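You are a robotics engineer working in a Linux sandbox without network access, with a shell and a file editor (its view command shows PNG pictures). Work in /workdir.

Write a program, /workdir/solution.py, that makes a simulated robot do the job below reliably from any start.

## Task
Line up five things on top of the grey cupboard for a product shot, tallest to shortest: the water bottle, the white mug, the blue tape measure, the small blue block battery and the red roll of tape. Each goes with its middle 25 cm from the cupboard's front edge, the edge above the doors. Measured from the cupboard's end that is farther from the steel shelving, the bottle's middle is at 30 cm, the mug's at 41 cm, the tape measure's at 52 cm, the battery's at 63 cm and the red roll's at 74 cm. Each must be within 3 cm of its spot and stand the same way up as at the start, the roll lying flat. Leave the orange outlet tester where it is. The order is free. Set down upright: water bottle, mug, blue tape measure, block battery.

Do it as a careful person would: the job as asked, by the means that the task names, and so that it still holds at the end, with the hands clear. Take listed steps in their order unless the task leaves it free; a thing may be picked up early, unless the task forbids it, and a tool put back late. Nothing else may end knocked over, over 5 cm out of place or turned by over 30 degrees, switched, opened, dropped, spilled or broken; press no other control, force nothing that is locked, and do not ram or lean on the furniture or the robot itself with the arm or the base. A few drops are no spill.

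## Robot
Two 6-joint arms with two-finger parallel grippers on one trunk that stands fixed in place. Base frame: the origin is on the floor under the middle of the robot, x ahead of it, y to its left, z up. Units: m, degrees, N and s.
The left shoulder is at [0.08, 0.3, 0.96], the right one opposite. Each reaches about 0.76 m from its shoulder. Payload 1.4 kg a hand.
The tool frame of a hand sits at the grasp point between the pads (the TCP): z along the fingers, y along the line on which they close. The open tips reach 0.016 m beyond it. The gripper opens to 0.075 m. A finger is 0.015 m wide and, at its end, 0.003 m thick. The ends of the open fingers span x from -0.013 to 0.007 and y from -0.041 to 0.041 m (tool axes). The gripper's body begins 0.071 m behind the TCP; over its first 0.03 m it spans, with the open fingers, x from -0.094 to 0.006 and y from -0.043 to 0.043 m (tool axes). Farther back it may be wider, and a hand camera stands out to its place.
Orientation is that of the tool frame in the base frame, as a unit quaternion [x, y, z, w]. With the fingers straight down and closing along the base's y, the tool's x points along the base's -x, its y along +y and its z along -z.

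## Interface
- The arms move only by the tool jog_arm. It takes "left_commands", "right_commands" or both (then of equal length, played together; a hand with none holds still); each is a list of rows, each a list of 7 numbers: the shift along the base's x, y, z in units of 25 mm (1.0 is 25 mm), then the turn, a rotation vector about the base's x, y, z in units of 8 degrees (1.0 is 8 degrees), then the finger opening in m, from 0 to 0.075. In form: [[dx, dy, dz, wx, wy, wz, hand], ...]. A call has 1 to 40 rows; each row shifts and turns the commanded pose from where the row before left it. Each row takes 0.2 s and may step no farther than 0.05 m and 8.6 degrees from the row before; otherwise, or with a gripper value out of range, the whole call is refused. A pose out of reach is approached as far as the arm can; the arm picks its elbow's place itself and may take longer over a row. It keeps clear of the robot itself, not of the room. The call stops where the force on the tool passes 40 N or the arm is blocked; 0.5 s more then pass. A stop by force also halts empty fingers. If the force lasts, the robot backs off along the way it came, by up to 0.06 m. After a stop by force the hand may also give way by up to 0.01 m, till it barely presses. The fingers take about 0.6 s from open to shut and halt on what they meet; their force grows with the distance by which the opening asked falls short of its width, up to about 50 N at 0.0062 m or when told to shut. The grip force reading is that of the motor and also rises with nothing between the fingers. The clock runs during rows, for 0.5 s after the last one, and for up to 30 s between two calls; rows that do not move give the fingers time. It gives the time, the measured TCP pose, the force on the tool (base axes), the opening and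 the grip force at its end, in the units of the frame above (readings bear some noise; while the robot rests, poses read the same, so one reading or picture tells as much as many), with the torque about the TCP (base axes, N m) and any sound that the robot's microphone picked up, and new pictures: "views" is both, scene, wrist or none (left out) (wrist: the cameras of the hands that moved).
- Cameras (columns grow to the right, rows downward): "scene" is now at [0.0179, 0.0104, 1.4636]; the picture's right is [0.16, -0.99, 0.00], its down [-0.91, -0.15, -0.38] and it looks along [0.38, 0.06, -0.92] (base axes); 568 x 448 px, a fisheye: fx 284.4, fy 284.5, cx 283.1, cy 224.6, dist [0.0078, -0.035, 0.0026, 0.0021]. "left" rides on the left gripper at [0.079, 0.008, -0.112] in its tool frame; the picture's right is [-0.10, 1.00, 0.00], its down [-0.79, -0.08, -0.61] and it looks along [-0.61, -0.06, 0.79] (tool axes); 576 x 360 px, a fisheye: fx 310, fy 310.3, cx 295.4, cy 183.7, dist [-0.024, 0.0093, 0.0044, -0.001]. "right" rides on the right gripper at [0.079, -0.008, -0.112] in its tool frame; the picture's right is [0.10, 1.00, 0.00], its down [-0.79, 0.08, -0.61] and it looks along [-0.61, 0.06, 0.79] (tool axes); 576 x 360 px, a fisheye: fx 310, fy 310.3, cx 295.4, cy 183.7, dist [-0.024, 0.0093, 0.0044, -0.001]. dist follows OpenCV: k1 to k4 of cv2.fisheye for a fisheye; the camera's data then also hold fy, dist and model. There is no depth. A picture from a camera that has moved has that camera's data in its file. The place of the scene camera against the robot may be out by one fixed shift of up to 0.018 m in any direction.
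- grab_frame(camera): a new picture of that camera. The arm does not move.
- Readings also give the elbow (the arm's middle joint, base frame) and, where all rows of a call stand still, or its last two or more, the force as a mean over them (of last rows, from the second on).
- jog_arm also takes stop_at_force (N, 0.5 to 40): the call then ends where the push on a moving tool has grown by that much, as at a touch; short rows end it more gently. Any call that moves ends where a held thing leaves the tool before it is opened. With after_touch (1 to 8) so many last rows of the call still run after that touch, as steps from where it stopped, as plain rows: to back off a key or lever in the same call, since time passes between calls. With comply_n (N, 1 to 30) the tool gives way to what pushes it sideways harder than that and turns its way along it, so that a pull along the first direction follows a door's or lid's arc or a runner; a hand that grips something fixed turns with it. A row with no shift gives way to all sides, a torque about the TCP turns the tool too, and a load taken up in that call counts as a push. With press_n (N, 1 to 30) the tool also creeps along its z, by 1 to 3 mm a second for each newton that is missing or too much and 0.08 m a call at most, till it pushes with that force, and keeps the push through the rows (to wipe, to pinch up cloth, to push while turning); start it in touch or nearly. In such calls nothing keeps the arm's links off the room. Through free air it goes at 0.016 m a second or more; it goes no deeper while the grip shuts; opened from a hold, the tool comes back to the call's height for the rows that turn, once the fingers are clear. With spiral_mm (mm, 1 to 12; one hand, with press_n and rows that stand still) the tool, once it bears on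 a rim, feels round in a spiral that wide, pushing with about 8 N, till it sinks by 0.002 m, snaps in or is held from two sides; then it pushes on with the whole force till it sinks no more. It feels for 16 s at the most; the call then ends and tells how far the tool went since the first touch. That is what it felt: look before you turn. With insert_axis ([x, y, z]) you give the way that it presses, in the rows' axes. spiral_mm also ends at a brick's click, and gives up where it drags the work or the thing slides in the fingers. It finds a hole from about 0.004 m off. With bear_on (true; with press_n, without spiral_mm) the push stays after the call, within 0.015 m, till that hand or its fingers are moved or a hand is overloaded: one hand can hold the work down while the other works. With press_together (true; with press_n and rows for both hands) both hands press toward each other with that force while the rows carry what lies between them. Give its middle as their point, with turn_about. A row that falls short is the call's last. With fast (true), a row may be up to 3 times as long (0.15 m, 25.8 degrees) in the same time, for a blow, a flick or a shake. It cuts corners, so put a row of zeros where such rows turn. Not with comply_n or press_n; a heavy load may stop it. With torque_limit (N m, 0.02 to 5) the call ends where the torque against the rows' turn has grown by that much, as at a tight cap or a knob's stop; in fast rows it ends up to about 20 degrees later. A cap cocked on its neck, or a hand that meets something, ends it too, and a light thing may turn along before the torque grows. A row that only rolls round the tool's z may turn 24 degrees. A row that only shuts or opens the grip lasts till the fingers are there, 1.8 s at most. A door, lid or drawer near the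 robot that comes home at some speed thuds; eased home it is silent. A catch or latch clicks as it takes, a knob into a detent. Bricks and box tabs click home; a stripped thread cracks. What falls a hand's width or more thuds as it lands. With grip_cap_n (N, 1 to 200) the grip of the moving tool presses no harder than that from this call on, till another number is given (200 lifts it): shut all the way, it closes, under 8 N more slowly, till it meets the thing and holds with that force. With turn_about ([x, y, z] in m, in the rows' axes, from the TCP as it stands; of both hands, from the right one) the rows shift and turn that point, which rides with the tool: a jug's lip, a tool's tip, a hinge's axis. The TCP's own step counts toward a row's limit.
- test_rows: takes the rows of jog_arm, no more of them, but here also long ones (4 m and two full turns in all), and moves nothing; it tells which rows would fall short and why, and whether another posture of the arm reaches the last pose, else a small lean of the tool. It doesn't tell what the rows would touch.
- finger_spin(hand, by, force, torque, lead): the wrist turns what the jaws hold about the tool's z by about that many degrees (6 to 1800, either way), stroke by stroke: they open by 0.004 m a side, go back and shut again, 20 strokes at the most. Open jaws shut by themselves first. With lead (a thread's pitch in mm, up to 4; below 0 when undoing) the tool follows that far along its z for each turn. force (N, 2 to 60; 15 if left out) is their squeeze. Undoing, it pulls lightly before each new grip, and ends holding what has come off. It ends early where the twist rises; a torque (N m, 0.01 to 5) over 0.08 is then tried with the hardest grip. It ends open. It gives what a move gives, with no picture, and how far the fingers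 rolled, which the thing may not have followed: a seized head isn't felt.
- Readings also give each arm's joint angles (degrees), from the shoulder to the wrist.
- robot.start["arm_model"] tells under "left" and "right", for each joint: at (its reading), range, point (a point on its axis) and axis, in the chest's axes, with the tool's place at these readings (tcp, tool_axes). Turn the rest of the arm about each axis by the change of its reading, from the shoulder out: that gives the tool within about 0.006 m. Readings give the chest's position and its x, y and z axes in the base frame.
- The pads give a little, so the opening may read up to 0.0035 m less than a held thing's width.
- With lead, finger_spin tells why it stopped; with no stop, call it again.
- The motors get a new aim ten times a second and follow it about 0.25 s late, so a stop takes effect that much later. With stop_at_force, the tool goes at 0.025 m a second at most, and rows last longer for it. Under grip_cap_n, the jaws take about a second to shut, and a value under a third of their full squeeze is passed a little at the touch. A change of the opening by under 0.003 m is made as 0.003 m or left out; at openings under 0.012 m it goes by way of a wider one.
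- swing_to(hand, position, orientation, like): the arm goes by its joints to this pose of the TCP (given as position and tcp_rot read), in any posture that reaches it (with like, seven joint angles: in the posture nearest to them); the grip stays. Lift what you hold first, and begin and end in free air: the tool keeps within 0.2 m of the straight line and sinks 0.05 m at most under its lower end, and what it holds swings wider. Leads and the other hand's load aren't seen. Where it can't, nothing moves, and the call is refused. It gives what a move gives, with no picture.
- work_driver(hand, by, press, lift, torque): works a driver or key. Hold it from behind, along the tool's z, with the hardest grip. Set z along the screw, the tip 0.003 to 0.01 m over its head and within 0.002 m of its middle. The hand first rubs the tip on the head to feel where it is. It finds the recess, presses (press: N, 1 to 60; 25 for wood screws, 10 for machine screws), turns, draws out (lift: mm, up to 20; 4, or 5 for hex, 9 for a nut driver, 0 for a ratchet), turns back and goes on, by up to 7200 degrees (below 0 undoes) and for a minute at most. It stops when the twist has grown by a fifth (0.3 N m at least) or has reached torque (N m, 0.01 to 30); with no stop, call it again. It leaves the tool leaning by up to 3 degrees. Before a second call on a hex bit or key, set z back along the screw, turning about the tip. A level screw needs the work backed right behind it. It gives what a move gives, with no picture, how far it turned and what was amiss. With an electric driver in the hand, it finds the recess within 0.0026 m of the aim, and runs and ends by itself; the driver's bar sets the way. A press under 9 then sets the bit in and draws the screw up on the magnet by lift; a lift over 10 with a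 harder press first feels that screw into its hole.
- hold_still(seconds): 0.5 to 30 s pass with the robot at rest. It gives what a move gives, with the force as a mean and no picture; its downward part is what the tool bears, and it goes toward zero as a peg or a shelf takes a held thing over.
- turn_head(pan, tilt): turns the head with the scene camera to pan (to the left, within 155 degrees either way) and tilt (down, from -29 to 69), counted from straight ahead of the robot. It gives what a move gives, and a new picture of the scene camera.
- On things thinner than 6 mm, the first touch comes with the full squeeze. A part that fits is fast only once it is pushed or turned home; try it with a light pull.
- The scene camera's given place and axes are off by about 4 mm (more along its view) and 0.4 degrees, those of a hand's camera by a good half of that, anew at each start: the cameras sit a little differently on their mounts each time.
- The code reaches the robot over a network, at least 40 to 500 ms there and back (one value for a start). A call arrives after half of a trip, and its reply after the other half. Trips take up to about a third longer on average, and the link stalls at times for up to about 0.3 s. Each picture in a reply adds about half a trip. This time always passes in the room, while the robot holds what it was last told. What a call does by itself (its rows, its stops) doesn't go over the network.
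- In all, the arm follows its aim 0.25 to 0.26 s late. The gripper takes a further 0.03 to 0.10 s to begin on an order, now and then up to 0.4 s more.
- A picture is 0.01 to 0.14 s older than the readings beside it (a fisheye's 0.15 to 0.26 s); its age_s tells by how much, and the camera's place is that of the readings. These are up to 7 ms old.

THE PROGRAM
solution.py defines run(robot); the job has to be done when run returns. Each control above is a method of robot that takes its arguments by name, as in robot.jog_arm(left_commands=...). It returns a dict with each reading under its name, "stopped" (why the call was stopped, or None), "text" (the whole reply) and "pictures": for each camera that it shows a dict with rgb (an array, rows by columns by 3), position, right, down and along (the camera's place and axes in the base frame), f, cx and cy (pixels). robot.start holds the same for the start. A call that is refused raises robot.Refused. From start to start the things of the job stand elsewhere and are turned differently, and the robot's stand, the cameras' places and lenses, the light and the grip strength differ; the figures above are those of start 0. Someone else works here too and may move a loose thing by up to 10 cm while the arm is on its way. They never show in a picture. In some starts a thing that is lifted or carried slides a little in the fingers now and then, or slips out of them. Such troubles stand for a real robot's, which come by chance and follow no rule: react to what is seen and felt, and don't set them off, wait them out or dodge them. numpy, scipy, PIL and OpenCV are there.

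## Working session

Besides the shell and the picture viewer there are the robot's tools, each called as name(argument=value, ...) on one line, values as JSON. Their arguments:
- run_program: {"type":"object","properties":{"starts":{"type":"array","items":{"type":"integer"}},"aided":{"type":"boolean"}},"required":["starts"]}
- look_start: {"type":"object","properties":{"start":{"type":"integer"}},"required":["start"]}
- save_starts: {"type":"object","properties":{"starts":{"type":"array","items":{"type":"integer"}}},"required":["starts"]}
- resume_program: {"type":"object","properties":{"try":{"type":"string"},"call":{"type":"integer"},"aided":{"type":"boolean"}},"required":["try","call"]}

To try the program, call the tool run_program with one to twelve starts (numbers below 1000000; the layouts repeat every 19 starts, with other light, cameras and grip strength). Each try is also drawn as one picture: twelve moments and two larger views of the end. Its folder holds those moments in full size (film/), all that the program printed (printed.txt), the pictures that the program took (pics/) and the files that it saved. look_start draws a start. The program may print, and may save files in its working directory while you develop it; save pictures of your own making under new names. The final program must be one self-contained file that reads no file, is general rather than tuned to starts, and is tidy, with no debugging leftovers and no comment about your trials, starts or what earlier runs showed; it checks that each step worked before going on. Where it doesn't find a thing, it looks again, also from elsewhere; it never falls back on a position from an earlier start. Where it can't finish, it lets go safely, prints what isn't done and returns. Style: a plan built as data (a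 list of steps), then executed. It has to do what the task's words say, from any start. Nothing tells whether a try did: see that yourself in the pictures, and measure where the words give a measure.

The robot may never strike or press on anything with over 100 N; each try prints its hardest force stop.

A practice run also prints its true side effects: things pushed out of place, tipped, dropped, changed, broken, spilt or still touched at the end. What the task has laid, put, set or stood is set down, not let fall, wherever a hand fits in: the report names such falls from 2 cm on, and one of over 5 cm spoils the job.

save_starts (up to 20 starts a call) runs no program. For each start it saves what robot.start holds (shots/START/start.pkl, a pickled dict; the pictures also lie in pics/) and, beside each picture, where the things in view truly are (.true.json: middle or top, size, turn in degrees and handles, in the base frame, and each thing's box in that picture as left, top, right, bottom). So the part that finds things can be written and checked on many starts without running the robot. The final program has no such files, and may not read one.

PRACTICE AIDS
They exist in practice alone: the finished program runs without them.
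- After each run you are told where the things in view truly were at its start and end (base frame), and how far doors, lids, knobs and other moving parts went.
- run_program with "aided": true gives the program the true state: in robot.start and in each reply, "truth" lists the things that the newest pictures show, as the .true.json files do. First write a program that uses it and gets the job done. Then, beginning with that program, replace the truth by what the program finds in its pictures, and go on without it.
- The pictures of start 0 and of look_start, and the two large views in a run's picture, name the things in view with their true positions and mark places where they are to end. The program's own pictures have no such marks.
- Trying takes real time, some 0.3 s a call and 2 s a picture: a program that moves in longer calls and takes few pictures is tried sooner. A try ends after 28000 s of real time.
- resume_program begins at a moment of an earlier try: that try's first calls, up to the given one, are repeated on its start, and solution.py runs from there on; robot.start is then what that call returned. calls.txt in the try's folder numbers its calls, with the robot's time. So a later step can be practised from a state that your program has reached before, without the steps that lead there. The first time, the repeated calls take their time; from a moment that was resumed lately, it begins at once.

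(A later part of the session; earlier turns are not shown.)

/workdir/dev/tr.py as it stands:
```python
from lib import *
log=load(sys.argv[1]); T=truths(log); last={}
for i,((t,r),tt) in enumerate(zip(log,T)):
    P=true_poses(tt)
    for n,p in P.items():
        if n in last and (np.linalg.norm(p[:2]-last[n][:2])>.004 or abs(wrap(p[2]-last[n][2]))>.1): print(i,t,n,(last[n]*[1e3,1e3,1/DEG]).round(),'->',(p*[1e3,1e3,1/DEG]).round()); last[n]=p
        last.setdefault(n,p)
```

```bash
cd /workdir; cat src/70_job.py; cat dev/mk.sh dev/wrap.py dev/sm.py dev/lz.py; ls runs | tail -30
```

```text
# ---------------------------------------------------------------- doing the job

HEAD_TURNS = [(0, 45), (-25, 55), (12, 35)]         # pan from the cupboard's middle, and tilt; degrees
MOVED = 0.012                   # a thing that is farther than this from where a step expects it spoils the step
MOST_STEPS = 6                  # for any one thing


def lookouts(side):
    """Stances before the cupboard from which a hand's camera has its top in view."""
    s = SIDES[side]
    return [np.array([x, y * s, z, yaw * s * DEG, pitch * DEG])
            for x, y, z, yaw, pitch in [(0.35, 0.27, 1.05, -15, 60), (0.37, 0.14, 1.02, -35, 48), (0.37, 0.42, 1.0, -12, 48)]]


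class Job:
    def __init__(self, robot):
        self.robot = robot
        self.arms = {side: Arm(robot, side) for side in SIDES}
        self.poses = {}                 # the map: (x, y, yaw) of the cupboard and of each thing
        self.head_error = np.zeros(6)
        self.head_pan = 0.0
        self.grip = None                # the stance in which the fingers closed on what they hold
        self.steps_spent = dict.fromkeys(FROM_END, 0)

    # -- looking

    def scene_view(self, reply):
        """The head camera's picture, placed by the cupboard, with the arms blanked out."""
        view = View(reply['pictures']['scene'])
        for side, arm in self.arms.items():
            tool, joints = arm.tool(), forward(side, arm.joints())[1]
            corners = block((-1, 1), (-1, 1), (-1, 1))
            bodies = [tool(ball[:3] + (ball[3] + 0.005) * corners) for ball in hand_balls(arm.width())]
            bodies += [tool(finger) for finger in fingers(arm.width())]
            bodies += [np.r_[a + 0.05 * corners, b + 0.05 * corners] for a, b in zip(joints[1:4], joints[2:5])]
            for body in bodies:
                view.paint(view.blind, body, 1, 2)
        if self.poses:
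            view.camera = view.camera.moved(self.head_error)
            view.fit({'cupboard': self.poses['cupboard']}, {}, view.camera, np.diag(np.r_[[0.002] * 3, [0.2 * DEG] * 3] ** 2))
        return view

    def turn_head(self, pan, tilt):
        return self.robot.turn_head(pan=float(self.head_pan + pan), tilt=tilt)

    def find_cupboard(self):
        for pan, tilt in HEAD_TURNS:
            view = self.scene_view(self.turn_head(pan, tilt))
            given = view.camera
            pose = view.find_cupboard()
            if pose is not None:
                self.poses, self.head_error = {'cupboard': pose}, given.twist_to(view.camera)
                self.head_pan = np.arctan2(pose[1], pose[0] + DEPTH) / DEG
                return
        raise Trouble('the cupboard was not found')

    def map_things(self, view, seen):
        """Add the things that this view shows to those seen so far; first where they were, then anywhere."""
        for name in [n for n in KINDS if n in self.poses and n not in seen]:
            poses = view.refine(name, {**self.poses, **seen})
            share, match = view.agreement(poses)[name]
            if share > 0.25 and match > MATCH + 0.1:
                seen[name] = poses[name]
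        for name in [n for n in KINDS if n not in seen]:
            pose = view.find(name, seen)
            if pose is not None:
                seen[name] = pose

    def survey(self):
        """Make the map anew, with the arms at rest.  What the head doesn't see is sought from the hands."""
        seen = {'cupboard': self.poses['cupboard']}
        for pan, tilt in HEAD_TURNS:
            view = self.scene_view(self.turn_head(pan, tilt))
            self.map_things(view, seen)
            if set(KINDS) <= set(seen):
                break
        for arm in self.arms.values():
            if not set(KINDS) <= set(seen):
                for stance in lookouts(arm.side):
                    arm.follow([stance], speed=0.2, views='wrist')
                    self.map_things(self.place_hand(arm, seen)[0], seen)
                arm.follow([rest_stance(arm.side)], speed=0.2)
        self.poses = seen
        self.check_handle([(view, seen)])

    def check_handle(self, sightings):
        """Turn the mug on the map if these views, each with its poses, clearly show its handle elsewhere."""
        if 'mug' in self.poses:
            votes = sum(view.handle_votes(poses) for view, poses in sightings)
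            if votes.max() > 0.2 + np.interp(self.poses['mug'][2], HANDLE_YAWS, votes, period=2 * np.pi):
                self.poses['mug'] = np.r_[self.poses['mug'][:2], HANDLE_YAWS[votes.argmax()]]

    def place_hand(self, arm, poses, target=None):
        """Fit the hand's newest picture to a map, and learn from it where the hand is.

        Returns the view and the poses as they best fit it.
        """
        view, mount = hand_view(arm.reply, arm.side)
        expected, spread, slopes = arm.calibration.expect(arm.joints(), mount)
        view.camera = expected
        if len(view.visible(poses).points) < 10:
            return view, poses
        view.align(poses, 1.5 * spread)
        freedom = {n: (0.004, 0.004, 0.3) if n == target else (0.002, 0.002, 0.1) for n in poses if n in KINDS}
        fitted, spread_after = view.fit(poses, freedom, expected, spread, (7, 5, 3, 2, 2))
        shares, matches = np.transpose(list(view.agreement(fitted).values()))
        twist = expected.twist_to(view.camera)
        if shares @ matches > MATCH * shares.sum() and twist @ np.linalg.solve(spread, twist) < 50:
            arm.calibration.learn(slopes, spread, twist, spread_after)
            return view, fitted
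        view.camera = expected
        return view, poses

    def calibrate(self):
        sightings = []
        for arm in self.arms.values():
            for stance in lookouts(arm.side):
                arm.follow([stance], speed=0.2, views='wrist')
                sightings.append(self.place_hand(arm, self.poses))
            arm.follow([rest_stance(arm.side)], speed=0.2)
        self.check_handle(sightings)

    def sight(self, arm, step):
        """Check from the hand and from the head that all stands as mapped.

        Returns how far the step's stances have to shift to suit the thing.
        """
        view, poses = self.place_hand(arm, self.poses, step.name)
        from_hand = view.agreement(poses)
        share, match = from_hand[step.name]
        shift = poses[step.name][:2] - step.start[:2]
        if share > 0.15 and match < MATCH or np.linalg.norm(shift) > MOVED:
            raise Trouble(f'the {step.name} is not where it was')
        for name, (share, match) in [*from_hand.items(), *self.scene_view(arm.reply).agreement(self.poses).items()]:
            if name in KINDS and share > 0.7 and match < 0.25:
                raise Trouble(f'the {name} is not where it was')
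        self.poses[step.name] = poses[step.name]
        return np.r_[shift, 0, 0, 0]

    # -- handling

    def approach(self, arm, step):
        arm.follow(step.reach[1:], speed=0.2, opening=opening_for(step.name, step.width), views='both')
        shift = self.sight(arm, step)
        arm.follow([step.way_in[1] + shift], speed=0.06, views='both')
        shift = self.sight(arm, step)
        arm.follow(step.way_in[1:] + shift, speed=0.04, views='both')
        arm.aim = step.way_in[-1] + self.sight(arm, step)
        arm.settle(0.003, tries=2)
        if arm.miss() > 0.008:
            raise Trouble(f'the hand did not get to the {step.name}')

    def check_grip(self, arm, step):
        widths = KINDS[step.name].grasp.widths
        if not 0.7 * min(widths) - 0.002 < arm.width() < max(widths) + 0.009:
            raise Trouble(f'the {step.name} is not in the fingers')

    def take(self, arm, step):
        arm.work_fingers([*np.linspace(arm.opening, step.width, 6)[1:], 0, 0, 0])
        self.check_grip(arm, step)
        self.grip = arm.aim = arm.stance()

    def bring(self, arm, step):
        """Carry the thing over, at the height and pitch at which it was gripped."""
        grasp = KINDS[step.name].grasp
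        path = step.carry + (self.grip - step.carry[0]) * [0, 0, 1, 0, 1]
        path[:2] += self.grip - path[0]
        centre = arm.tool().inverse()(standing(self.poses[step.name])([0, 0, min(grasp.height, 0.1)]))
        arm.convey(path, Load(grasp.weight, centre))
        self.check_grip(arm, step)

    def set_down(self, arm, step):
        """Lower what the hand holds, if anything, until the hand is down or the cupboard keeps it from sinking."""
        if self.grip is None:
            return
        height = np.inf
        while arm.width() > 0.003 and self.grip[2] + 0.004 < arm.stance()[2] < height - 0.002:
            height = arm.stance()[2]
            arm.play([(arm.aim - [0, 0, min(height - self.grip[2], 0.008), 0, 0], 3, 0)])
        arm.relax()

    def let_go(self, arm, step):
        """Open the fingers, and enter the thing on the map where the hand has left it."""
        if self.grip is not None:
            then, now, pose = self.grip[[0, 1, 3]], arm.stance()[[0, 1, 3]], self.poses[step.name]
            place = (standing(now) @ standing(then).inverse() @ standing(pose)).pos
            self.poses[step.name], self.grip = np.r_[place[:2], pose[2] + now[2] - then[2]], None
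        wide = opening_for(step.name, max(step.width, arm.width()))
        if arm.opening < step.width + 0.005:
            arm.work_fingers([*np.linspace(min(arm.width(), wide), wide, 5), wide, wide])

    def withdraw(self, arm, step):
        """Take the open hand back to rest from wherever it is."""
        arm.aim = arm.stance()
        if np.linalg.norm(arm.aim[:3] - step.way_out[0, :3]) < 0.02:
            way_out = step.way_out
        else:
            way_out = np.vstack(StepPlanner(step.name, self.poses, arm).access(arm.aim, self.poses[step.name], step.width)[1:])[::-1]
        close = len(way_out) - len(step.reach)
        arm.follow(way_out[1:close] + (arm.aim - way_out[0]) * [1, 1, 0, 0, 0], speed=0.05)
        arm.follow(way_out[close + 1:], speed=0.2, opening=WIDEST)

    def attempt(self, step, *phases):
        """Go through phases of a step until one of them meets trouble; tells whether none did."""
        try:
            for phase in phases:
                phase(self.arms[step.side], step)
            return True
        except Trouble as trouble:
            print(trouble)
            return False

    def carry_out(self, step):
        """Do one step, and bring the empty hand back to rest come what may; tells whether it went as planned."""
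        self.steps_spent[step.name] += 1
        went_well = self.attempt(step, self.approach, self.take, self.bring)
        if not went_well:
            self.arms[step.side].failed_grips.append(step.way_in[-1])
        any(self.attempt(step, self.set_down) for _ in range(3))
        if not any(self.attempt(step, self.let_go, self.withdraw) for _ in range(3)):
            raise Trouble(f'the {step.side} hand cannot get clear')
        return went_well

    # -- the whole job

    def unplaced(self):
        return [n for n in FROM_END if n not in self.poses or off_spot(n, self.poses) > TOLERANCE]

    def plan(self):
        names = [n for n in FROM_END if n in self.poses and self.steps_spent[n] < MOST_STEPS]
        return make_plan(self.poses, names, self.arms.values())

    def work(self):
        for arm in self.arms.values():
            arm.follow([arm.aim + [-0.04, 0, 0.09, 0, -10 * DEG], rest_stance(arm.side)], speed=0.15)
        self.find_cupboard()
        self.survey()
        self.calibrate()
        self.survey()
        plan = self.plan()
        while plan:
            step = plan.pop(0)
            expected = {**self.poses, step.name: step.end}
            went_well = self.carry_out(step)
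            self.survey()
            if not (plan and went_well and set(expected) == set(self.poses) and all(
                    np.linalg.norm(self.poses[n][:2] - expected[n][:2]) < 0.006 for n in expected)):
                plan = self.plan()


def run(robot):
    job = Job(robot)
    try:
        job.work()
    except (Trouble, robot.Refused) as trouble:
        print(trouble)
    left = job.unplaced()
    print('Not done: ' + ', '.join(left) if left else 'All five things stand at their spots.')
#!/bin/sh
cd /workdir; if [ "$1" = final ]; then cat src/*.py > solution.py; else cat src/*.py dev/wrap.py $1 > solution.py; fi; python3 -m py_compile solution.py && rm -rf __pycache__


# ---- development logging
import pickle, sys, time, traceback
np.set_printoptions(precision=4, suppress=True, linewidth=200)
_LOG = []
def _note(*a):
    with open('notes.txt', 'a') as f: print(*a, file=f)
def _pack(r):
    r = dict(r)
    if r.get('pictures'):
        r['pictures'] = {k: {**p, 'rgb': cv2.imencode('.png', np.ascontiguousarray(p['rgb']))[1]} for k, p in r['pictures'].items()}
    return r
def _where():
    return '/'.join(f.name for f in traceback.extract_stack() if hasattr(Job, f.name) and f.name not in ('work', 'carry_out', 'attempt', '__init__'))
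class _Spy:
    def __init__(s, r): s.r, s.start, s.Refused = r, r.start, r.Refused; _LOG.append(('start', _pack(r.start)))
    def __getattr__(s, name):
        def call(**k):
            r = getattr(s.r, name)(**k); _LOG.append((_where(), {**_pack(r), 'args': k}))
            if r.get('stopped'): _note('STOP', len(_LOG) - 1, r['stopped'])
            return r
        return call
_U = np.array([1e3] * 3 + [1 / DEG] * 2)
def _hook(cls, name, after):
    f = getattr(cls, name)
    def g(self, *a, **k):
        try:
            out = f(self, *a, **k)
        except Trouble as t:
            if cls is Job and name in ('approach', 'take', 'bring', 'set_down', 'let_go', 'withdraw'): _note('TROUBLE', len(_LOG) - 1, name, t)
            raise
        after(self, out, *a, **k); return out
    setattr(cls, name, g)
def _sent(arm, out, *a, **k):
    _LOG[-1][1]['dev'] = dict(side=arm.side, aim=arm.aim.copy(), stance=arm.stance(), command=(arm.command.pos, arm.command.rot), heading=arm.heading.copy(), cal=arm.calibration.state.copy(), cov=arm.calibration.cov.copy(), lag=arm.lag.state.copy())
    _note(' ', len(_LOG) - 1, _LOG[-1][0], arm.side[0], 't%.0f' % arm.reply['clock'], 'aim', (arm.aim * _U).round().astype(int), 'err', ((arm.stance() - arm.aim) * _U).round(1), 'w%.1f' % (arm.width() * 1e3), 'F', np.round(arm.reply[arm.side + '_ft_force']).astype(int), 'sl%.0f' % (1e3 * inverse(arm.side, tool_reading(arm.reply, arm.side))[1]))
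_hook(Arm, 'send', _sent)
_hook(Calibration, 'learn', lambda c, o, sl, sp, tw, af: _note('    learn', (tw * ([1e3] * 3 + [1 / DEG] * 3)).round(1), 'chi %.0f' % (tw @ np.linalg.solve(sp, tw))))
def _placed(j, out, arm, poses, target=None):
    _LOG[-1][1]['fit'] = dict(before={n: p.copy() for n, p in poses.items()}, poses=out[1], camera=(out[0].camera.pos, out[0].camera.rot), target=target)
    _note('    hand', 'REJECTED' if out[1] is poses else '', ' '.join('%s %.1f/%.2f' % (n[:3], *a) for n, a in out[0].agreement(out[1]).items() if a[0] > 0), ((out[1][target] - poses[target]) * [1e3, 1e3, 1 / DEG]).round(1) if target else '')
_hook(Job, 'place_hand', _placed)
def _surveyed(j, o):
    _LOG[-1][1]['map'] = dict(j.poses); _LOG[-1][1]['head'] = j.head_error
    _note('MAP', len(_LOG) - 1, ' '.join('%s %d,%d,%d' % (n[:3], *(p * [1e3, 1e3, 1 / DEG]).round()) for n, p in j.poses.items()))
_hook(Job, 'survey', _surveyed)
_hook(Job, 'plan', lambda j, plan: _note('PLAN', ' | '.join('%s %s %.1f y%.0f>%.0f p%.0f%s%s' % (s.name[:3], s.side[0], s.cost, s.carry[0, 3] / DEG, s.carry[-1, 3] / DEG, s.carry[0, 4] / DEG, ' D' if len(s.carry) > 4 else '', ' TMP' if np.linalg.norm(s.end[:2] - spot_of(s.name, j.poses['cupboard'])) > .03 else '') for s in plan)))
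for _n in ('approach', 'take', 'bring', 'set_down', 'let_go', 'withdraw'): _hook(Job, _n, lambda *a, **k: None)
_run = run
def run(robot):
    try: _run(_Spy(robot))
    finally: pickle.dump(_LOG, open('log.pkl', 'wb'))
from lib import *
# summary of runs: final errors, troubles
for d in sorted(glob.glob(f'/workdir/runs/{sys.argv[1]}_*'),key=lambda x:int(x.split('start')[1])):
    log=load(d); T=truths(log)[-1]; INV={v:k for k,v in NAME.items()}
    if not T: continue
    y=T['gear cupboard top']['top'][1]+.5; out=''
    for n,e in FROM_END.items():
        c=T[INV[n]]['centre']; out+=' %s %d,%d%s'%(n[:3],round(1e3*(c[0]-.717)),round(1e3*(c[1]-y+e)),' TILT' if T[INV[n]]['tilt']>5 else '')
    print(d[14:],out,'steps',sum(t=='take' for t,r in log),'|',open(d+'/printed.txt').read().replace('All five things stand at their spots.','').replace('; the commanded pose is now the measured one','').replace('\n','; '))
from lib import *
INV={v:k for k,v in NAME.items()}
for run in sys.argv[1:]:
    log=load(run); T=truths(log); tg=None; line=''
    for i,(t,r) in enumerate(log):
        if 'fit' in r and r['fit']['target']: tg=r['fit']['target']
        ph=t.split('/')[0]
        if ph in('take','bring','set_down','let_go') and 'dev' in r and INV[tg] in T[i]:
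            x=T[i][INV[tg]]; d=r['dev']
            if not line: line=f'{run[-2:]} {tg[:3]} {i}:'; z0=x['centre'][2]; s0=d['stance'].copy()
            line+=' %s[%.0f/%.0f t%d p%.1f]'%(ph[0],1e3*(d['stance'][2]-s0[2]),1e3*(x['centre'][2]-z0),x['tilt'],(d['stance'][4]-s0[4])/DEG)
        elif line: print(line); line=''
005_start8
005_start9
006_start1
007_start0
007_start2
007_start3
007_start4
007_start5
007_start6
008_start3
009_start10
009_start11
009_start12
009_start3
009_start5
009_start7
009_start8
009_start9
010_start2
011_start3
011_start7
012_start13
012_start14
012_start15
012_start16
012_start17
012_start18
012_start3
012_start7
012_start8
```

```bash
cd /workdir; export OMP_NUM_THREADS=1 OPENBLAS_NUM_THREADS=1; cat runs/012_start14/printed.txt; cat runs/012_start14/notes.txt | cut -c1-200 | grep -v "learn\|    hand" | head -120; cd dev; python3 tr.py 012_start14
```

```text
the red roll is not where it was
the right arm: stopped in row 39 (right hand): the held thing left the tool; the commanded pose is now the measured one
All five things stand at their spots.
  1  l t4 aim [ 240  430 1050   32   45] err [-0.6 -1.5 -1.5 -0.1  0.2] w75.0 F [ 2 -1  3] sl219
  2  r t7 aim [ 240 -430 1050  -32   45] err [-0.2 -0.8  0.5 -0.4  0.1] w75.0 F [1 1 3] sl217
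MAP 4 cup 476,-197,0 wat 628,60,0 red 581,-252,0 out 569,180,178 tap 540,-336,4 bat 557,-506,138 mug 599,-151,0
  5 calibrate l t18 aim [ 350  270 1050  -15   60] err [ 1.3  0.5  0.5  0.1 -0.3] w75.0 F [-3  1 -4] sl143
  6 calibrate l t20 aim [ 370  140 1020  -35   48] err [ 0.5  1.5 -0.4  0.3  0.1] w75.0 F [-2  0  1] sl186
  7 calibrate l t24 aim [ 370  420 1000  -12   48] err [-0.4  1.2  0.6 -0.1  0.3] w75.0 F [-1 -3 -2] sl191
  8 calibrate l t27 aim [ 240  430 1050   32   45] err [ 0.9 -0.2 -0.3  0.2 -0.1] w75.0 F [ 0  1 -1] sl217
  9 calibrate r t30 aim [ 350 -270 1050   15   60] err [-1.2  1.1 -0.8  0.4  0.3] w75.0 F [-3 -1 -2] sl144
  10 calibrate r t32 aim [ 370 -140 1020   35   48] err [-0.3 -0.2  0.2  0.   0.1] w75.0 F [2 1 4] sl177
  11 calibrate r t35 aim [ 370 -420 1000   12   48] err [ 0.7 -0.7  1.   0.1  0.3] w75.0 F [-2  3 -1] sl180
  12 calibrate r t39 aim [ 240 -430 1050  -32   45] err [ 0.5 -0.3 -1.5 -0.1 -0.1] w75.0 F [ 2  1 -3] sl218
MAP 13 cup 476,-197,0 wat 628,59,0 red 581,-252,0 out 569,180,178 tap 540,-337,3 bat 557,-506,138 mug 599,-151,0
PLAN mug r 1.6 y20>30 p29 | wat l 0.4 y-20>-20 p5 | red r 0.9 y-40>10 p42 TMP | tap r 1.6 y3>20 p33 | bat r 1.0 y-42>0 p35 | red r 3.9 y20>-10 p39
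  14 approach r t54 aim [ 561 -127 1028   20   29] err [ 1.7  0.5  2.  -0.1 -0.5] w35.4 F [-1  0  0] sl120
  15 approach r t56 aim [ 586 -120  996   20   29] err [-1.1 -0.9 -0.5 -0.1  0.3] w35.4 F [-4 -2 -1] sl114
  16 approach r t58 aim [ 590 -119  968   20   29] err [-0.7 -0.8 -0.2  0.2  0.2] w35.4 F [-1  1  3] sl122
  17 take r t62 aim [ 591 -118  968   20   29] err [ 0.1 -1.8  0.2  0.2 -0.1] w9.0 F [-2  0  2] sl122
  18 bring r t68 aim [694 -76 966  30  29] err [-0.6 -0.5  7.6  0.1 -0.7] w8.2 F [-11  -2  -1] sl17
  19 set_down r t69 aim [694 -76 961  30  29] err [ 1.7  0.2 13.1  0.1 -1.8] w8.1 F [2 1 4] sl19
  20 set_down r t70 aim [695 -76 974  30  27] err [-0.   0.3  0.6  0.  -0. ] w8.1 F [2 0 0] sl18
  21 let_go r t73 aim [695 -76 974  30  27] err [-0.1 -0.   0.5  0.1 -0. ] w36.4 F [4 2 1] sl19
  22 withdraw r t75 aim [ 669  -91 1028   30   29] err [-0.1  0.4 -7.7 -0.1  0.4] w36.4 F [-2  0 -3] sl19
  23 withdraw r t81 aim [ 240 -430 1050  -32   45] err [-0.7  0.7 -1.  -0.   0.2] w74.9 F [ 1  3 -3] sl217
MAP 24 cup 476,-197,0 wat 628,59,0 red 581,-252,0 out 568,180,177 tap 540,-337,3 bat 557,-506,137 mug 714,-102,10
PLAN wat l 0.5 y-20>-20 p5 | red r 0.9 y-40>10 p42 TMP | tap r 1.6 y3>10 p33 | bat r 1.0 y-43>0 p35 | red r 5.1 y20>-10 p39
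  25 approach l t93 aim [ 533   94 1088  -20    5] err [ 0.6  0.2 -0.3 -0.1 -0.1] w72.0 F [-4  2 -1] sl204
  26 approach l t95 aim [ 585   80 1083  -20    5] err [ 0.2  0.2  0.5  0.  -0.2] w72.0 F [-4  0 -2] sl164
  27 approach l t98 aim [ 627   65 1083  -20    5] err [0.3 1.7 1.  0.2 0.1] w72.0 F [-6  2 -2] sl124
  28 take l t101 aim [ 627   65 1083  -20    5] err [ 0.2  1.3 -0.9 -0.1  0.4] w30.5 F [-4  2  0] sl124
  29 bring l t108 aim [ 723    4 1080  -20    5] err [ 0.8 -2.8  4.8 -0.3 -1.3] w30.4 F [ 8 -4  3] sl24
  30 set_down l t109 aim [ 724    2 1085  -20    4] err [-0.1  0.1  0.3 -0.1 -0. ] w30.4 F [2 0 1] sl24
  31 let_go l t111 aim [ 724    2 1085  -20    4] err [-0.2  0.   0.4  0.1 -0. ] w71.4 F [ 4 -2  1] sl24
  32 withdraw l t114 aim [ 630   36 1088  -20    5] err [-0.4 -2.5 -3.2 -0.5  0.4] w71.4 F [ 5 -2  0] sl109
  33 withdraw l t119 aim [ 240  430 1050   32   45] err [ 0.2 -1.  -1.   0.   0. ] w74.4 F [ 2 -2 -2] sl217
MAP 34 cup 476,-197,0 wat 724,-3,0 red 581,-252,0 out 569,179,178 tap 540,-337,3 bat 557,-506,137 mug 713,-102,10
PLAN red r 0.9 y-40>10 p42 TMP | tap r 1.6 y3>10 p33 | bat r 1.0 y-43>0 p35 | red r 5.1 y20>-10 p39
  35 approach r t130 aim [ 530 -209  948  -40   42] err [ 2.8 -1.   3.8  0.  -0.3] w74.9 F [0 1 1] sl90
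  36 approach r t132 aim [ 550 -226  910  -40   42] err [ 1.2  0.6  1.4 -0.1 -0.3] w74.9 F [0 1 1] sl97
  37 approach r t134 aim [ 574 -245  898  -40   42] err [-0.1  1.   0.3 -0.1 -0. ] w74.9 F [-6  0  0] sl88
  38 take r t138 aim [ 574 -245  898  -40   42] err [ 2.9  1.1  1.7  0.  -0.1] w59.7 F [-2  0  1] sl86
  39 bring r t145 aim [ 519 -118  898   10   42] err [-0.   1.   0.9  0.3 -0.2] w59.7 F [-1  0  2] sl158
  40 set_down r t146 aim [ 518 -117  899   10   42] err [-0.  -0.   0.1 -0.1 -0.1] w59.7 F [ 0 -1 -1] sl159
  41 let_go r t148 aim [ 518 -117  899   10   42] err [ 0.   0.2  0.1  0.  -0. ] w74.7 F [-1 -1  0] sl158
  42 withdraw r t151 aim [ 459 -127  948   10   42] err [-0.9  0.2 -2.8  0.1  0.3] w74.7 F [ 4  0 -2] sl186
  43 withdraw r t155 aim [ 240 -430 1050  -32   45] err [-0.6  0.8 -0.9 -0.2  0.1] w74.7 F [ 1  2 -3] sl217
MAP 44 cup 476,-197,0 wat 724,-3,0 red 528,-117,50 out 568,180,177 tap 540,-337,3 bat 557,-506,137 mug 714,-102,10
  45 approach r t160 aim [ 480 -340  976    3   33] err [ 2.   0.1  1.6 -0.  -0.2] w60.2 F [0 0 2] sl214
  46 approach r t162 aim [ 515 -337  946    3   33] err [ 0.8 -0.2  0.4  0.2 -0.3] w60.2 F [-6  1  0] sl206
  47 approach r t165 aim [ 541 -336  926    3   33] err [-0.4  1.   0.4  0.2  0.2] w60.2 F [-4  0  0] sl192
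  48 take r t168 aim [ 541 -336  926    3   33] err [ 0.9  0.9  1.  -0.1  0.1] w31.7 F [-4  1  0] sl192
  49 bring r t176 aim [ 726 -216  925   10   33] err [-1.7 -0.  10.  -0.3 -0.5] w31.7 F [-3  0  3] sl18
  50 set_down r t177 aim [ 726 -216  917   10   33] err [ 3.9  1.2 17.9 -0.1 -2.2] w31.7 F [-3 -1  3] sl19
  51 set_down r t178 aim [ 730 -215  935   10   31] err [ 0.2 -0.8  0.8 -0.1  0.3] w31.7 F [-6 -1 -2] sl17
  52 let_go r t180 aim [ 730 -215  935   10   31] err [ 0.5 -0.6  1.8 -0.1 -0. ] w60.4 F [2 0 0] sl18
  53 withdraw r t183 aim [ 671 -226  976   10   33] err [ 2.9 -0.3  1.7  0.1 -0.8] w60.4 F [7 1 0] sl53
  54 withdraw r t188 aim [ 240 -430 1050  -32   45] err [-1.5 -0.  -0.6 -0.   0.1] w75.0 F [ 1  2 -1] sl218
MAP 55 cup 476,-197,0 wat 724,-3,0 red 528,-117,50 out 568,179,177 tap 729,-215,14 bat 557,-506,137 mug 715,-102,10
  56 approach r t193 aim [ 511 -463  964  -43   35] err [-1.6  1.1  0.2  0.   0. ] w45.5 F [0 1 3] sl158
  57 approach r t196 aim [ 534 -485  934  -43   35] err [-1.6  0.8 -1.7 -0.3  0.4] w45.5 F [-4  2 -2] sl146
  58 approach r t198 aim [ 552 -502  914  -43   35] err [-0.5  0.2 -0.3  0.  -0.1] w45.5 F [-3  2  0] sl134
  59 take r t201 aim [ 552 -502  914  -43   35] err [ 2.3 -0.7  1.5  0.  -0.4] w16.7 F [-3  2  0] sl132
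  60 bring r t209 aim [ 723 -326  913    0   35] err [ 2.6  1.6  3.3  0.1 -0.8] w16.6 F [3 0 2] sl21
  61 set_down r t210 aim [ 725 -325  917    0   34] err [ 0.3  0.1  0.3  0.  -0. ] w16.6 F [-3  0 -1] sl20
  62 let_go r t213 aim [ 725 -325  917    0   34] err [ 0.   0.4 -0.2 -0.1  0.1] w46.2 F [-3  0 -1] sl20
  63 withdraw r t215 aim [ 665 -324  964    0   35] err [ 3.  -0.4  2.9  0.1 -0.7] w46.2 F [3 1 0] sl56
  64 withdraw r t220 aim [ 240 -430 1050  -32   45] err [-1.6  0.5  1.  -0.2 -0.2] w72.7 F [ 0  2 -4] sl217
MAP 65 cup 476,-197,0 wat 724,-3,0 red 528,-117,50 out 568,180,177 tap 729,-215,14 bat 729,-329,160 mug 715,-102,10
  66 approach r t226 aim [ 462 -140  948   20   39] err [-1.3  0.4 -1.  -0.   0.2] w72.7 F [0 1 1] sl204
TROUBLE 66 approach the red roll is not where it was
  67 withdraw r t229 aim [ 405 -159  998   20   39] err [ 0.7  0.5  0.9 -0.1  0. ] w72.7 F [ 1 -1 -2] sl216
  68 withdraw r t232 aim [ 240 -430 1050  -32   45] err [ 1.   1.4 -1.9  0.   0.5] w72.7 F [ 0  0 -1] sl217
MAP 69 cup 476,-197,0 wat 724,-3,0 out 568,179,178 tap 729,-215,14 bat 729,-329,159 mug 715,-102,10 red 545,-209,0
PLAN red r 3.9 y10>-10 p39
  70 approach r t238 aim [ 479 -221  948   10   39] err [-1.2  0.8 -0.4  0.7  0.1] w72.7 F [ 0 -1  2] sl210
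  71 approach r t240 aim [ 507 -215  910   10   39] err [-0.7 -0.3 -1.2 -0.1  0.2] w72.7 F [-3 -2 -1] sl204
  72 approach r t242 aim [ 536 -210  898   10   39] err [-0.8  0.3 -0.2 -0.2  0.1] w72.7 F [-4 -1  0] sl181
  73 take r t245 aim [ 536 -210  898   10   39] err [-0.1  0.9  0.3 -0.   0.3] w59.3 F [-2 -2  0] sl179
STOP 74 stopped in row 39 (right hand): the held thing left the tool; the commanded pose is now the measured one
TROUBLE 74 bring the right arm: stopped in row 39 (right hand): the held thing left the tool; the commanded pose is now the measured one
  75 set_down r t255 aim [ 714 -439  919  -11   36] err [-0.6 -0.8  2.3 -0.2 -0.4] w0.0 F [ 4  0 -1] sl10
  76 let_go r t257 aim [ 714 -439  919  -11   36] err [-0.  -1.2  6.7 -0.2 -0.4] w74.7 F [ 2 -1  1] sl8
  77 withdraw r t260 aim [ 655 -429  975  -11   36] err [-4.1 -2.1 -3.7 -0.1  0.5] w74.7 F [-3  1 -4] sl50
  78 withdraw r t264 aim [ 240 -430 1050  -32   45] err [ 3.4  1.6 12.6 -0.1 -1.3] w74.7 F [ 0  0 -2] sl209
MAP 79 cup 476,-197,0 wat 724,-3,0 red 716,-442,-21 out 568,179,178 tap 729,-215,14 bat 729,-330,159 mug 714,-102,10
PLAN 
18 bring mug [ 594. -156.    0.] -> [ 700. -108.    8.]
19 set_down mug [ 700. -108.    8.] -> [ 704. -108.    8.]
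29 bring water bottle [623.  56.  23.] -> [719.  -7.  24.]
39 bring red roll [ 571. -254.  -90.] -> [ 519. -121.  -38.]
49 bring tape measure [ 533. -340.    0.] -> [ 714. -220.    9.]
50 set_down tape measure [ 714. -220.    9.] -> [ 721. -219.    9.]
60 bring battery [ 547. -507.  139.] -> [ 719. -329.  180.]
66 approach red roll [ 519. -121.  -38.] -> [ 535. -212.  -37.]
74 bring red roll [ 535. -212.  -37.] -> [ 703. -443.  -56.]
```

run_program(starts=[0,1,2,4,5,6,9,10,11,12], aided=true)

```text
start 0: the program ran to its end; ended at 228 s after 67 calls; force stops 0; side effects: none; picture: runs/013_start0/film.png
truly, at the start (base frame, m): water bottle middle [0.499, -0.047, 0.986], turned -160.0 degrees; gear cupboard top top [0.683, -0.2, 0.88], turned -90.0 degrees; mug middle [0.569, -0.141, 0.927], turned 0.0 degrees; tape measure middle [0.586, -0.414, 0.913], turned 0.0 degrees; block battery middle [0.505, -0.449, 0.904], turned 43.0 degrees; insulating tape middle [0.518, -0.252, 0.889], turned -7.0 degrees; outlet tester middle [0.56, 0.184, 0.894], turned 0.0 degrees; right gear cupboard door middle [0.457, -0.449, 0.68], turned to 0.0 degrees (shut 0.0, open 108.0); left gear cupboard door middle [0.457, 0.049, 0.68], turned to 0.0 degrees (shut 0.0, open 108.0); lid middle [0.499, -0.047, 1.09], turned -160.0 degrees
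truly, at the end (base frame, m): water bottle middle [0.721, 0.003, 0.986], turned -170.0 degrees; gear cupboard top top [0.683, -0.2, 0.88], turned -90.0 degrees; mug middle [0.733, -0.113, 0.927], turned 4.0 degrees; tape measure middle [0.724, -0.222, 0.913], turned 30.0 degrees; block battery middle [0.727, -0.33, 0.904], turned 91.0 degrees; insulating tape middle [0.74, -0.442, 0.889], turned -17.0 degrees; right gear cupboard door middle [0.457, -0.449, 0.68], turned to 0.0 degrees (shut 0.0, open 108.0); outlet tester middle [0.56, 0.184, 0.894], turned 0.0 degrees
truly, parts that move: right gear cupboard door turns from 0 (shut) to 108 (open) degrees: 0 at the start, 0 to 0 on the way, 0 at the end; left gear cupboard door turns from 0 (shut) to 108 (open) degrees: 0 at the start, 0 to 0 on the way, 0 at the end
All five things stand at their spots.

start 1: the program ran to its end; ended at 206 s after 65 calls; force stops 0; side effects: none; picture: runs/013_start1/film.png
truly, at the start (base frame, m): water bottle middle [0.57, 0.071, 0.986], turned -78.0 degrees; gear cupboard top top [0.683, -0.15, 0.88], turned -90.0 degrees; mug middle [0.556, -0.072, 0.927], turned 0.0 degrees; tape measure middle [0.591, -0.328, 0.913], turned 0.0 degrees; block battery middle [0.69, -0.445, 0.904], turned -35.0 degrees; insulating tape middle [0.492, -0.24, 0.889], turned -180.0 degrees; outlet tester middle [0.56, 0.234, 0.894], turned 0.0 degrees; right gear cupboard door middle [0.457, -0.399, 0.68], turned to 0.0 degrees (shut 0.0, open 108.0); left gear cupboard door middle [0.457, 0.099, 0.68], turned to 0.0 degrees (shut 0.0, open 108.0); lid middle [0.57, 0.071, 1.09], turned -78.0 degrees
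truly, at the end (base frame, m): water bottle middle [0.719, 0.044, 0.986], turned -77.0 degrees; gear cupboard top top [0.683, -0.15, 0.88], turned -90.0 degrees; mug middle [0.712, -0.059, 0.927], turned 7.0 degrees; tape measure middle [0.716, -0.17, 0.913], turned 10.0 degrees; block battery middle [0.718, -0.281, 0.904], turned 9.0 degrees; insulating tape middle [0.716, -0.388, 0.889], turned 160.0 degrees; outlet tester middle [0.56, 0.234, 0.894], turned 0.0 degrees; right gear cupboard door middle [0.457, -0.399, 0.68], turned to 0.0 degrees (shut 0.0, open 108.0)
truly, parts that move: right gear cupboard door turns from 0 (shut) to 108 (open) degrees: 0 at the start, 0 to 0 on the way, 0 at the end; left gear cupboard door turns from 0 (shut) to 108 (open) degrees: 0 at the start, 0 to 0 on the way, 0 at the end
All five things stand at their spots.

start 2: the program ran to its end; ended at 219 s after 63 calls; force stops 0; side effects: none; picture: runs/013_start2/film.png
truly, at the start (base frame, m): water bottle middle [0.586, 0.054, 0.986], turned 158.0 degrees; gear cupboard top top [0.683, -0.15, 0.88], turned -90.0 degrees; mug middle [0.616, -0.15, 0.927], turned 0.0 degrees; tape measure middle [0.656, -0.336, 0.913], turned 0.0 degrees; insulating tape middle [0.495, -0.215, 0.889], turned 91.0 degrees; outlet tester middle [0.56, 0.234, 0.894], turned 0.0 degrees; right gear cupboard door middle [0.457, -0.399, 0.68], turned to 0.0 degrees (shut 0.0, open 108.0); left gear cupboard door middle [0.457, 0.099, 0.68], turned to 0.0 degrees (shut 0.0, open 108.0); lid middle [0.586, 0.054, 1.09], turned 158.0 degrees
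truly, at the end (base frame, m): water bottle middle [0.718, 0.044, 0.986], turned 158.0 degrees; gear cupboard top top [0.683, -0.15, 0.88], turned -90.0 degrees; mug middle [0.719, -0.064, 0.927], turned 7.0 degrees; tape measure middle [0.722, -0.171, 0.913], turned 30.0 degrees; block battery middle [0.722, -0.28, 0.904], turned 98.0 degrees; insulating tape middle [0.726, -0.39, 0.889], turned 80.0 degrees; outlet tester middle [0.56, 0.234, 0.894], turned 0.0 degrees; right gear cupboard door middle [0.457, -0.399, 0.68], turned to 0.0 degrees (shut 0.0, open 108.0)
truly, parts that move: right gear cupboard door turns from 0 (shut) to 108 (open) degrees: 0 at the start, 0 to 0 on the way, 0 at the end; left gear cupboard door turns from 0 (shut) to 108 (open) degrees: 0 at the start, 0 to 0 on the way, 0 at the end
All five things stand at their spots.

start 4: the program ran to its end; ended at 239 s after 74 calls; force stops 0; side effects: none; picture: runs/013_start4/film.png
truly, at the start (base frame, m): water bottle middle [0.662, 0.091, 0.986], turned -107.0 degrees; gear cupboard top top [0.683, -0.2, 0.88], turned -90.0 degrees; mug middle [0.692, -0.156, 0.927], turned 0.0 degrees; tape measure middle [0.629, -0.384, 0.913], turned 0.0 degrees; block battery middle [0.553, -0.428, 0.904], turned 82.0 degrees; insulating tape middle [0.583, -0.19, 0.889], turned 8.0 degrees; outlet tester middle [0.56, 0.184, 0.894], turned 0.0 degrees; right gear cupboard door middle [0.457, -0.449, 0.68], turned to 0.0 degrees (shut 0.0, open 108.0); left gear cupboard door middle [0.457, 0.049, 0.68], turned to 0.0 degrees (shut 0.0, open 108.0); lid middle [0.662, 0.091, 1.09], turned -107.0 degrees
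truly, at the end (base frame, m): water bottle middle [0.723, -0.001, 0.986], turned -107.0 degrees; gear cupboard top top [0.683, -0.2, 0.88], turned -90.0 degrees; mug middle [0.738, -0.124, 0.927], turned -19.0 degrees; tape measure middle [0.717, -0.22, 0.913], turned 18.0 degrees; block battery middle [0.723, -0.332, 0.904], turned 61.0 degrees; insulating tape middle [0.719, -0.442, 0.889], turned -13.0 degrees; right gear cupboard door middle [0.457, -0.449, 0.68], turned to 0.0 degrees (shut 0.0, open 108.0); outlet tester middle [0.56, 0.184, 0.894], turned 0.0 degrees
truly, parts that move: right gear cupboard door turns from 0 (shut) to 108 (open) degrees: 0 at the start, 0 to 0 on the way, 0 at the end; left gear cupboard door turns from 0 (shut) to 108 (open) degrees: 0 at the start, 0 to 0 on the way, 0 at the end
the right arm: stopped in row 16 (right hand): the held thing left the tool; the commanded pose is now the measured one
the right arm: stopped in row 16 (right hand): the held thing left the tool; the commanded pose is now the measured one
All five things stand at their spots.

start 5: the program ran to its end; ended at 210 s after 64 calls; force stops 0; side effects: none; picture: runs/013_start5/film.png
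truly, at the start (base frame, m): water bottle middle [0.658, 0.081, 0.986], turned 76.0 degrees; gear cupboard top top [0.683, -0.2, 0.88], turned -90.0 degrees; mug middle [0.665, -0.189, 0.927], turned 0.0 degrees; tape measure middle [0.665, -0.348, 0.913], turned 0.0 degrees; block battery middle [0.496, -0.425, 0.904], turned 167.0 degrees; insulating tape middle [0.534, -0.261, 0.889], turned -84.0 degrees; outlet tester middle [0.56, 0.184, 0.894], turned 0.0 degrees; right gear cupboard door middle [0.457, -0.449, 0.68], turned to 0.0 degrees (shut 0.0, open 108.0); left gear cupboard door middle [0.457, 0.049, 0.68], turned to 0.0 degrees (shut 0.0, open 108.0); lid middle [0.658, 0.081, 1.09], turned 76.0 degrees
truly, at the end (base frame, m): water bottle middle [0.717, -0.004, 0.986], turned 76.0 degrees; gear cupboard top top [0.683, -0.2, 0.88], turned -90.0 degrees; mug middle [0.731, -0.115, 0.927], turned 6.0 degrees; tape measure middle [0.712, -0.224, 0.913], turned 40.0 degrees; block battery middle [0.723, -0.336, 0.904], turned -170.0 degrees; insulating tape middle [0.723, -0.442, 0.889], turned -80.0 degrees; right gear cupboard door middle [0.457, -0.449, 0.68], turned to 0.0 degrees (shut 0.0, open 108.0); outlet tester middle [0.56, 0.184, 0.894], turned 0.0 degrees
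truly, parts that move: right gear cupboard door turns from 0 (shut) to 108 (open) degrees: 0 at the start, 0 to 0 on the way, 0 at the end; left gear cupboard door turns from 0 (shut) to 108 (open) degrees: 0 at the start, 0 to 0 on the way, 0 at the end
All five things stand at their spots.

start 6: the program ran to its end; ended at 210 s after 63 calls; force stops 0; side effects: none; picture: runs/013_start6/film.png
truly, at the start (base frame, m): water bottle middle [0.657, -0.018, 0.986], turned 16.0 degrees; gear cupboard top top [0.683, -0.15, 0.88], turned -90.0 degrees; mug middle [0.677, -0.165, 0.927], turned 0.0 degrees; tape measure middle [0.509, -0.385, 0.913], turned 0.0 degrees; block battery middle [0.614, -0.414, 0.904], turned 60.0 degrees; insulating tape middle [0.554, -0.209, 0.889], turned -88.0 degrees; outlet tester middle [0.56, 0.234, 0.894], turned 0.0 degrees; right gear cupboard door middle [0.457, -0.399, 0.68], turned to 0.0 degrees (shut 0.0, open 108.0); left gear cupboard door middle [0.457, 0.099, 0.68], turned to 0.0 degrees (shut 0.0, open 108.0); lid middle [0.657, -0.018, 1.09], turned 16.0 degrees
truly, at the end (base frame, m): water bottle middle [0.72, 0.043, 0.986], turned 26.0 degrees; gear cupboard top top [0.683, -0.15, 0.88], turned -90.0 degrees; mug middle [0.728, -0.062, 0.927], turned 7.0 degrees; tape measure middle [0.716, -0.17, 0.913], turned 39.0 degrees; block battery middle [0.719, -0.28, 0.904], turned 101.0 degrees; insulating tape middle [0.723, -0.391, 0.889], turned -98.0 degrees; outlet tester middle [0.56, 0.234, 0.894], turned 0.0 degrees; right gear cupboard door middle [0.457, -0.399, 0.68], turned to 0.0 degrees (shut 0.0, open 108.0)
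truly, parts that move: right gear cupboard door turns from 0 (shut) to 108 (open) degrees: 0 at the start, 0 to 0 on the way, 0 at the end; left gear cupboard door turns from 0 (shut) to 108 (open) degrees: 0 at the start, 0 to 0 on the way, 0 at the end
All five things stand at their spots.

start 9: the program ran to its end; ended at 222 s after 68 calls; force stops 0; side effects: none; picture: runs/013_start9/film.png
truly, at the start (base frame, m): water bottle middle [0.513, -0.095, 0.986], turned 140.0 degrees; gear cupboard top top [0.683, -0.2, 0.88], turned -90.0 degrees; mug middle [0.63, -0.128, 0.927], turned 0.0 degrees; tape measure middle [0.539, -0.434, 0.913], turned 0.0 degrees; block battery middle [0.482, -0.487, 0.904], turned 108.0 degrees; insulating tape middle [0.63, -0.244, 0.889], turned -10.0 degrees; outlet tester middle [0.56, 0.184, 0.894], turned 0.0 degrees; right gear cupboard door middle [0.457, -0.449, 0.68], turned to 0.0 degrees (shut 0.0, open 108.0); lid middle [0.513, -0.095, 1.09], turned 140.0 degrees; left gear cupboard door middle [0.457, 0.049, 0.68], turned to 0.0 degrees (shut 0.0, open 108.0)
truly, at the end (base frame, m): water bottle middle [0.718, 0.001, 0.986], turned 149.0 degrees; gear cupboard top top [0.683, -0.2, 0.88], turned -90.0 degrees; mug middle [0.716, -0.113, 0.927], turned 10.0 degrees; tape measure middle [0.71, -0.218, 0.913], turned 10.0 degrees; block battery middle [0.725, -0.332, 0.904], turned 91.0 degrees; insulating tape middle [0.707, -0.439, 0.889], turned -20.0 degrees; right gear cupboard door middle [0.457, -0.449, 0.68], turned to 0.0 degrees (shut 0.0, open 108.0); outlet tester middle [0.56, 0.184, 0.894], turned 0.0 degrees
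truly, parts that move: right gear cupboard door turns from 0 (shut) to 108 (open) degrees: 0 at the start, 0 to 0 on the way, 0 at the end; left gear cupboard door turns from 0 (shut) to 108 (open) degrees: 0 at the start, 0 to 0 on the way, 0 at the end
the red roll is not where it was
All five things stand at their spots.

start 10: the program ran to its end; ended at 199 s after 63 calls; force stops 0; side effects: none; picture: runs/013_start10/film.png
truly, at the start (base frame, m): water bottle middle [0.66, 0.068, 0.986], turned 19.0 degrees; gear cupboard top top [0.683, -0.2, 0.88], turned -90.0 degrees; mug middle [0.661, -0.107, 0.927], turned 0.0 degrees; tape measure middle [0.599, -0.307, 0.913], turned 0.0 degrees; block battery middle [0.677, -0.467, 0.904], turned -130.0 degrees; insulating tape middle [0.554, -0.237, 0.889], turned -109.0 degrees; outlet tester middle [0.56, 0.184, 0.894], turned 0.0 degrees; right gear cupboard door middle [0.457, -0.449, 0.68], turned to 0.0 degrees (shut 0.0, open 108.0); left gear cupboard door middle [0.457, 0.049, 0.68], turned to 0.0 degrees (shut 0.0, open 108.0); lid middle [0.66, 0.068, 1.09], turned 19.0 degrees
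truly, at the end (base frame, m): water bottle middle [0.721, 0.001, 0.986], turned 19.0 degrees; gear cupboard top top [0.683, -0.2, 0.88], turned -90.0 degrees; mug middle [0.725, -0.112, 0.927], turned 9.0 degrees; tape measure middle [0.718, -0.222, 0.913], turned 29.0 degrees; block battery middle [0.723, -0.332, 0.904], turned -108.0 degrees; insulating tape middle [0.709, -0.441, 0.889], turned -118.0 degrees; right gear cupboard door middle [0.457, -0.449, 0.68], turned to 0.0 degrees (shut 0.0, open 108.0); outlet tester middle [0.56, 0.184, 0.894], turned 0.0 degrees
truly, parts that move: right gear cupboard door turns from 0 (shut) to 108 (open) degrees: 0 at the start, 0 to 0 on the way, 0 at the end; left gear cupboard door turns from 0 (shut) to 108 (open) degrees: 0 at the start, 0 to 0 on the way, 0 at the end
All five things stand at their spots.

start 11: the program ran to its end; ended at 209 s after 64 calls; force stops 0; side effects: none; picture: runs/013_start11/film.png
truly, at the start (base frame, m): water bottle middle [0.648, 0.003, 0.986], turned -93.0 degrees; gear cupboard top top [0.683, -0.2, 0.88], turned -90.0 degrees; mug middle [0.521, -0.083, 0.927], turned 0.0 degrees; tape measure middle [0.609, -0.356, 0.913], turned 0.0 degrees; block battery middle [0.538, -0.412, 0.904], turned 150.0 degrees; insulating tape middle [0.513, -0.226, 0.889], turned -158.0 degrees; outlet tester middle [0.56, 0.184, 0.894], turned 0.0 degrees; right gear cupboard door middle [0.457, -0.449, 0.68], turned to 0.0 degrees (shut 0.0, open 108.0); left gear cupboard door middle [0.457, 0.049, 0.68], turned to 0.0 degrees (shut 0.0, open 108.0); lid middle [0.648, 0.003, 1.09], turned -93.0 degrees
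truly, at the end (base frame, m): water bottle middle [0.718, -0.005, 0.986], turned -94.0 degrees; gear cupboard top top [0.683, -0.2, 0.88], turned -90.0 degrees; mug middle [0.732, -0.114, 0.927], turned -17.0 degrees; tape measure middle [0.722, -0.223, 0.913], turned 20.0 degrees; block battery middle [0.718, -0.329, 0.904], turned -179.0 degrees; insulating tape middle [0.721, -0.438, 0.889], turned -169.0 degrees; right gear cupboard door middle [0.457, -0.449, 0.68], turned to 0.0 degrees (shut 0.0, open 108.0); outlet tester middle [0.56, 0.184, 0.894], turned 0.0 degrees
truly, parts that move: right gear cupboard door turns from 0 (shut) to 108 (open) degrees: 0 at the start, 0 to 0 on the way, 0 at the end; left gear cupboard door turns from 0 (shut) to 108 (open) degrees: 0 at the start, 0 to 0 on the way, 0 at the end
All five things stand at their spots.

start 12: the program ran to its end; ended at 207 s after 63 calls; force stops 0; side effects: none; picture: runs/013_start12/film.png
truly, at the start (base frame, m): water bottle middle [0.578, 0.015, 0.986], turned -62.0 degrees; gear cupboard top top [0.683, -0.15, 0.88], turned -90.0 degrees; mug middle [0.572, -0.086, 0.927], turned 0.0 degrees; tape measure middle [0.65, -0.331, 0.913], turned 0.0 degrees; block battery middle [0.541, -0.475, 0.904], turned 49.0 degrees; insulating tape middle [0.539, -0.194, 0.889], turned -26.0 degrees; outlet tester middle [0.56, 0.234, 0.894], turned 0.0 degrees; right gear cupboard door middle [0.457, -0.399, 0.68], turned to 0.0 degrees (shut 0.0, open 108.0); left gear cupboard door middle [0.457, 0.099, 0.68], turned to 0.0 degrees (shut 0.0, open 108.0); lid middle [0.578, 0.015, 1.09], turned -62.0 degrees
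truly, at the end (base frame, m): water bottle middle [0.715, 0.049, 0.986], turned -51.0 degrees; gear cupboard top top [0.683, -0.15, 0.88], turned -90.0 degrees; mug middle [0.72, -0.06, 0.927], turned 7.0 degrees; tape measure middle [0.713, -0.17, 0.913], turned 37.0 degrees; block battery middle [0.722, -0.279, 0.904], turned 100.0 degrees; insulating tape middle [0.716, -0.39, 0.889], turned -37.0 degrees; outlet tester middle [0.56, 0.234, 0.894], turned 0.0 degrees; right gear cupboard door middle [0.457, -0.399, 0.68], turned to 0.0 degrees (shut 0.0, open 108.0)
truly, parts that move: right gear cupboard door turns from 0 (shut) to 108 (open) degrees: 0 at the start, 0 to 0 on the way, 0 at the end; left gear cupboard door turns from 0 (shut) to 108 (open) degrees: 0 at the start, 0 to 0 on the way, 0 at the end
All five things stand at their spots.
```

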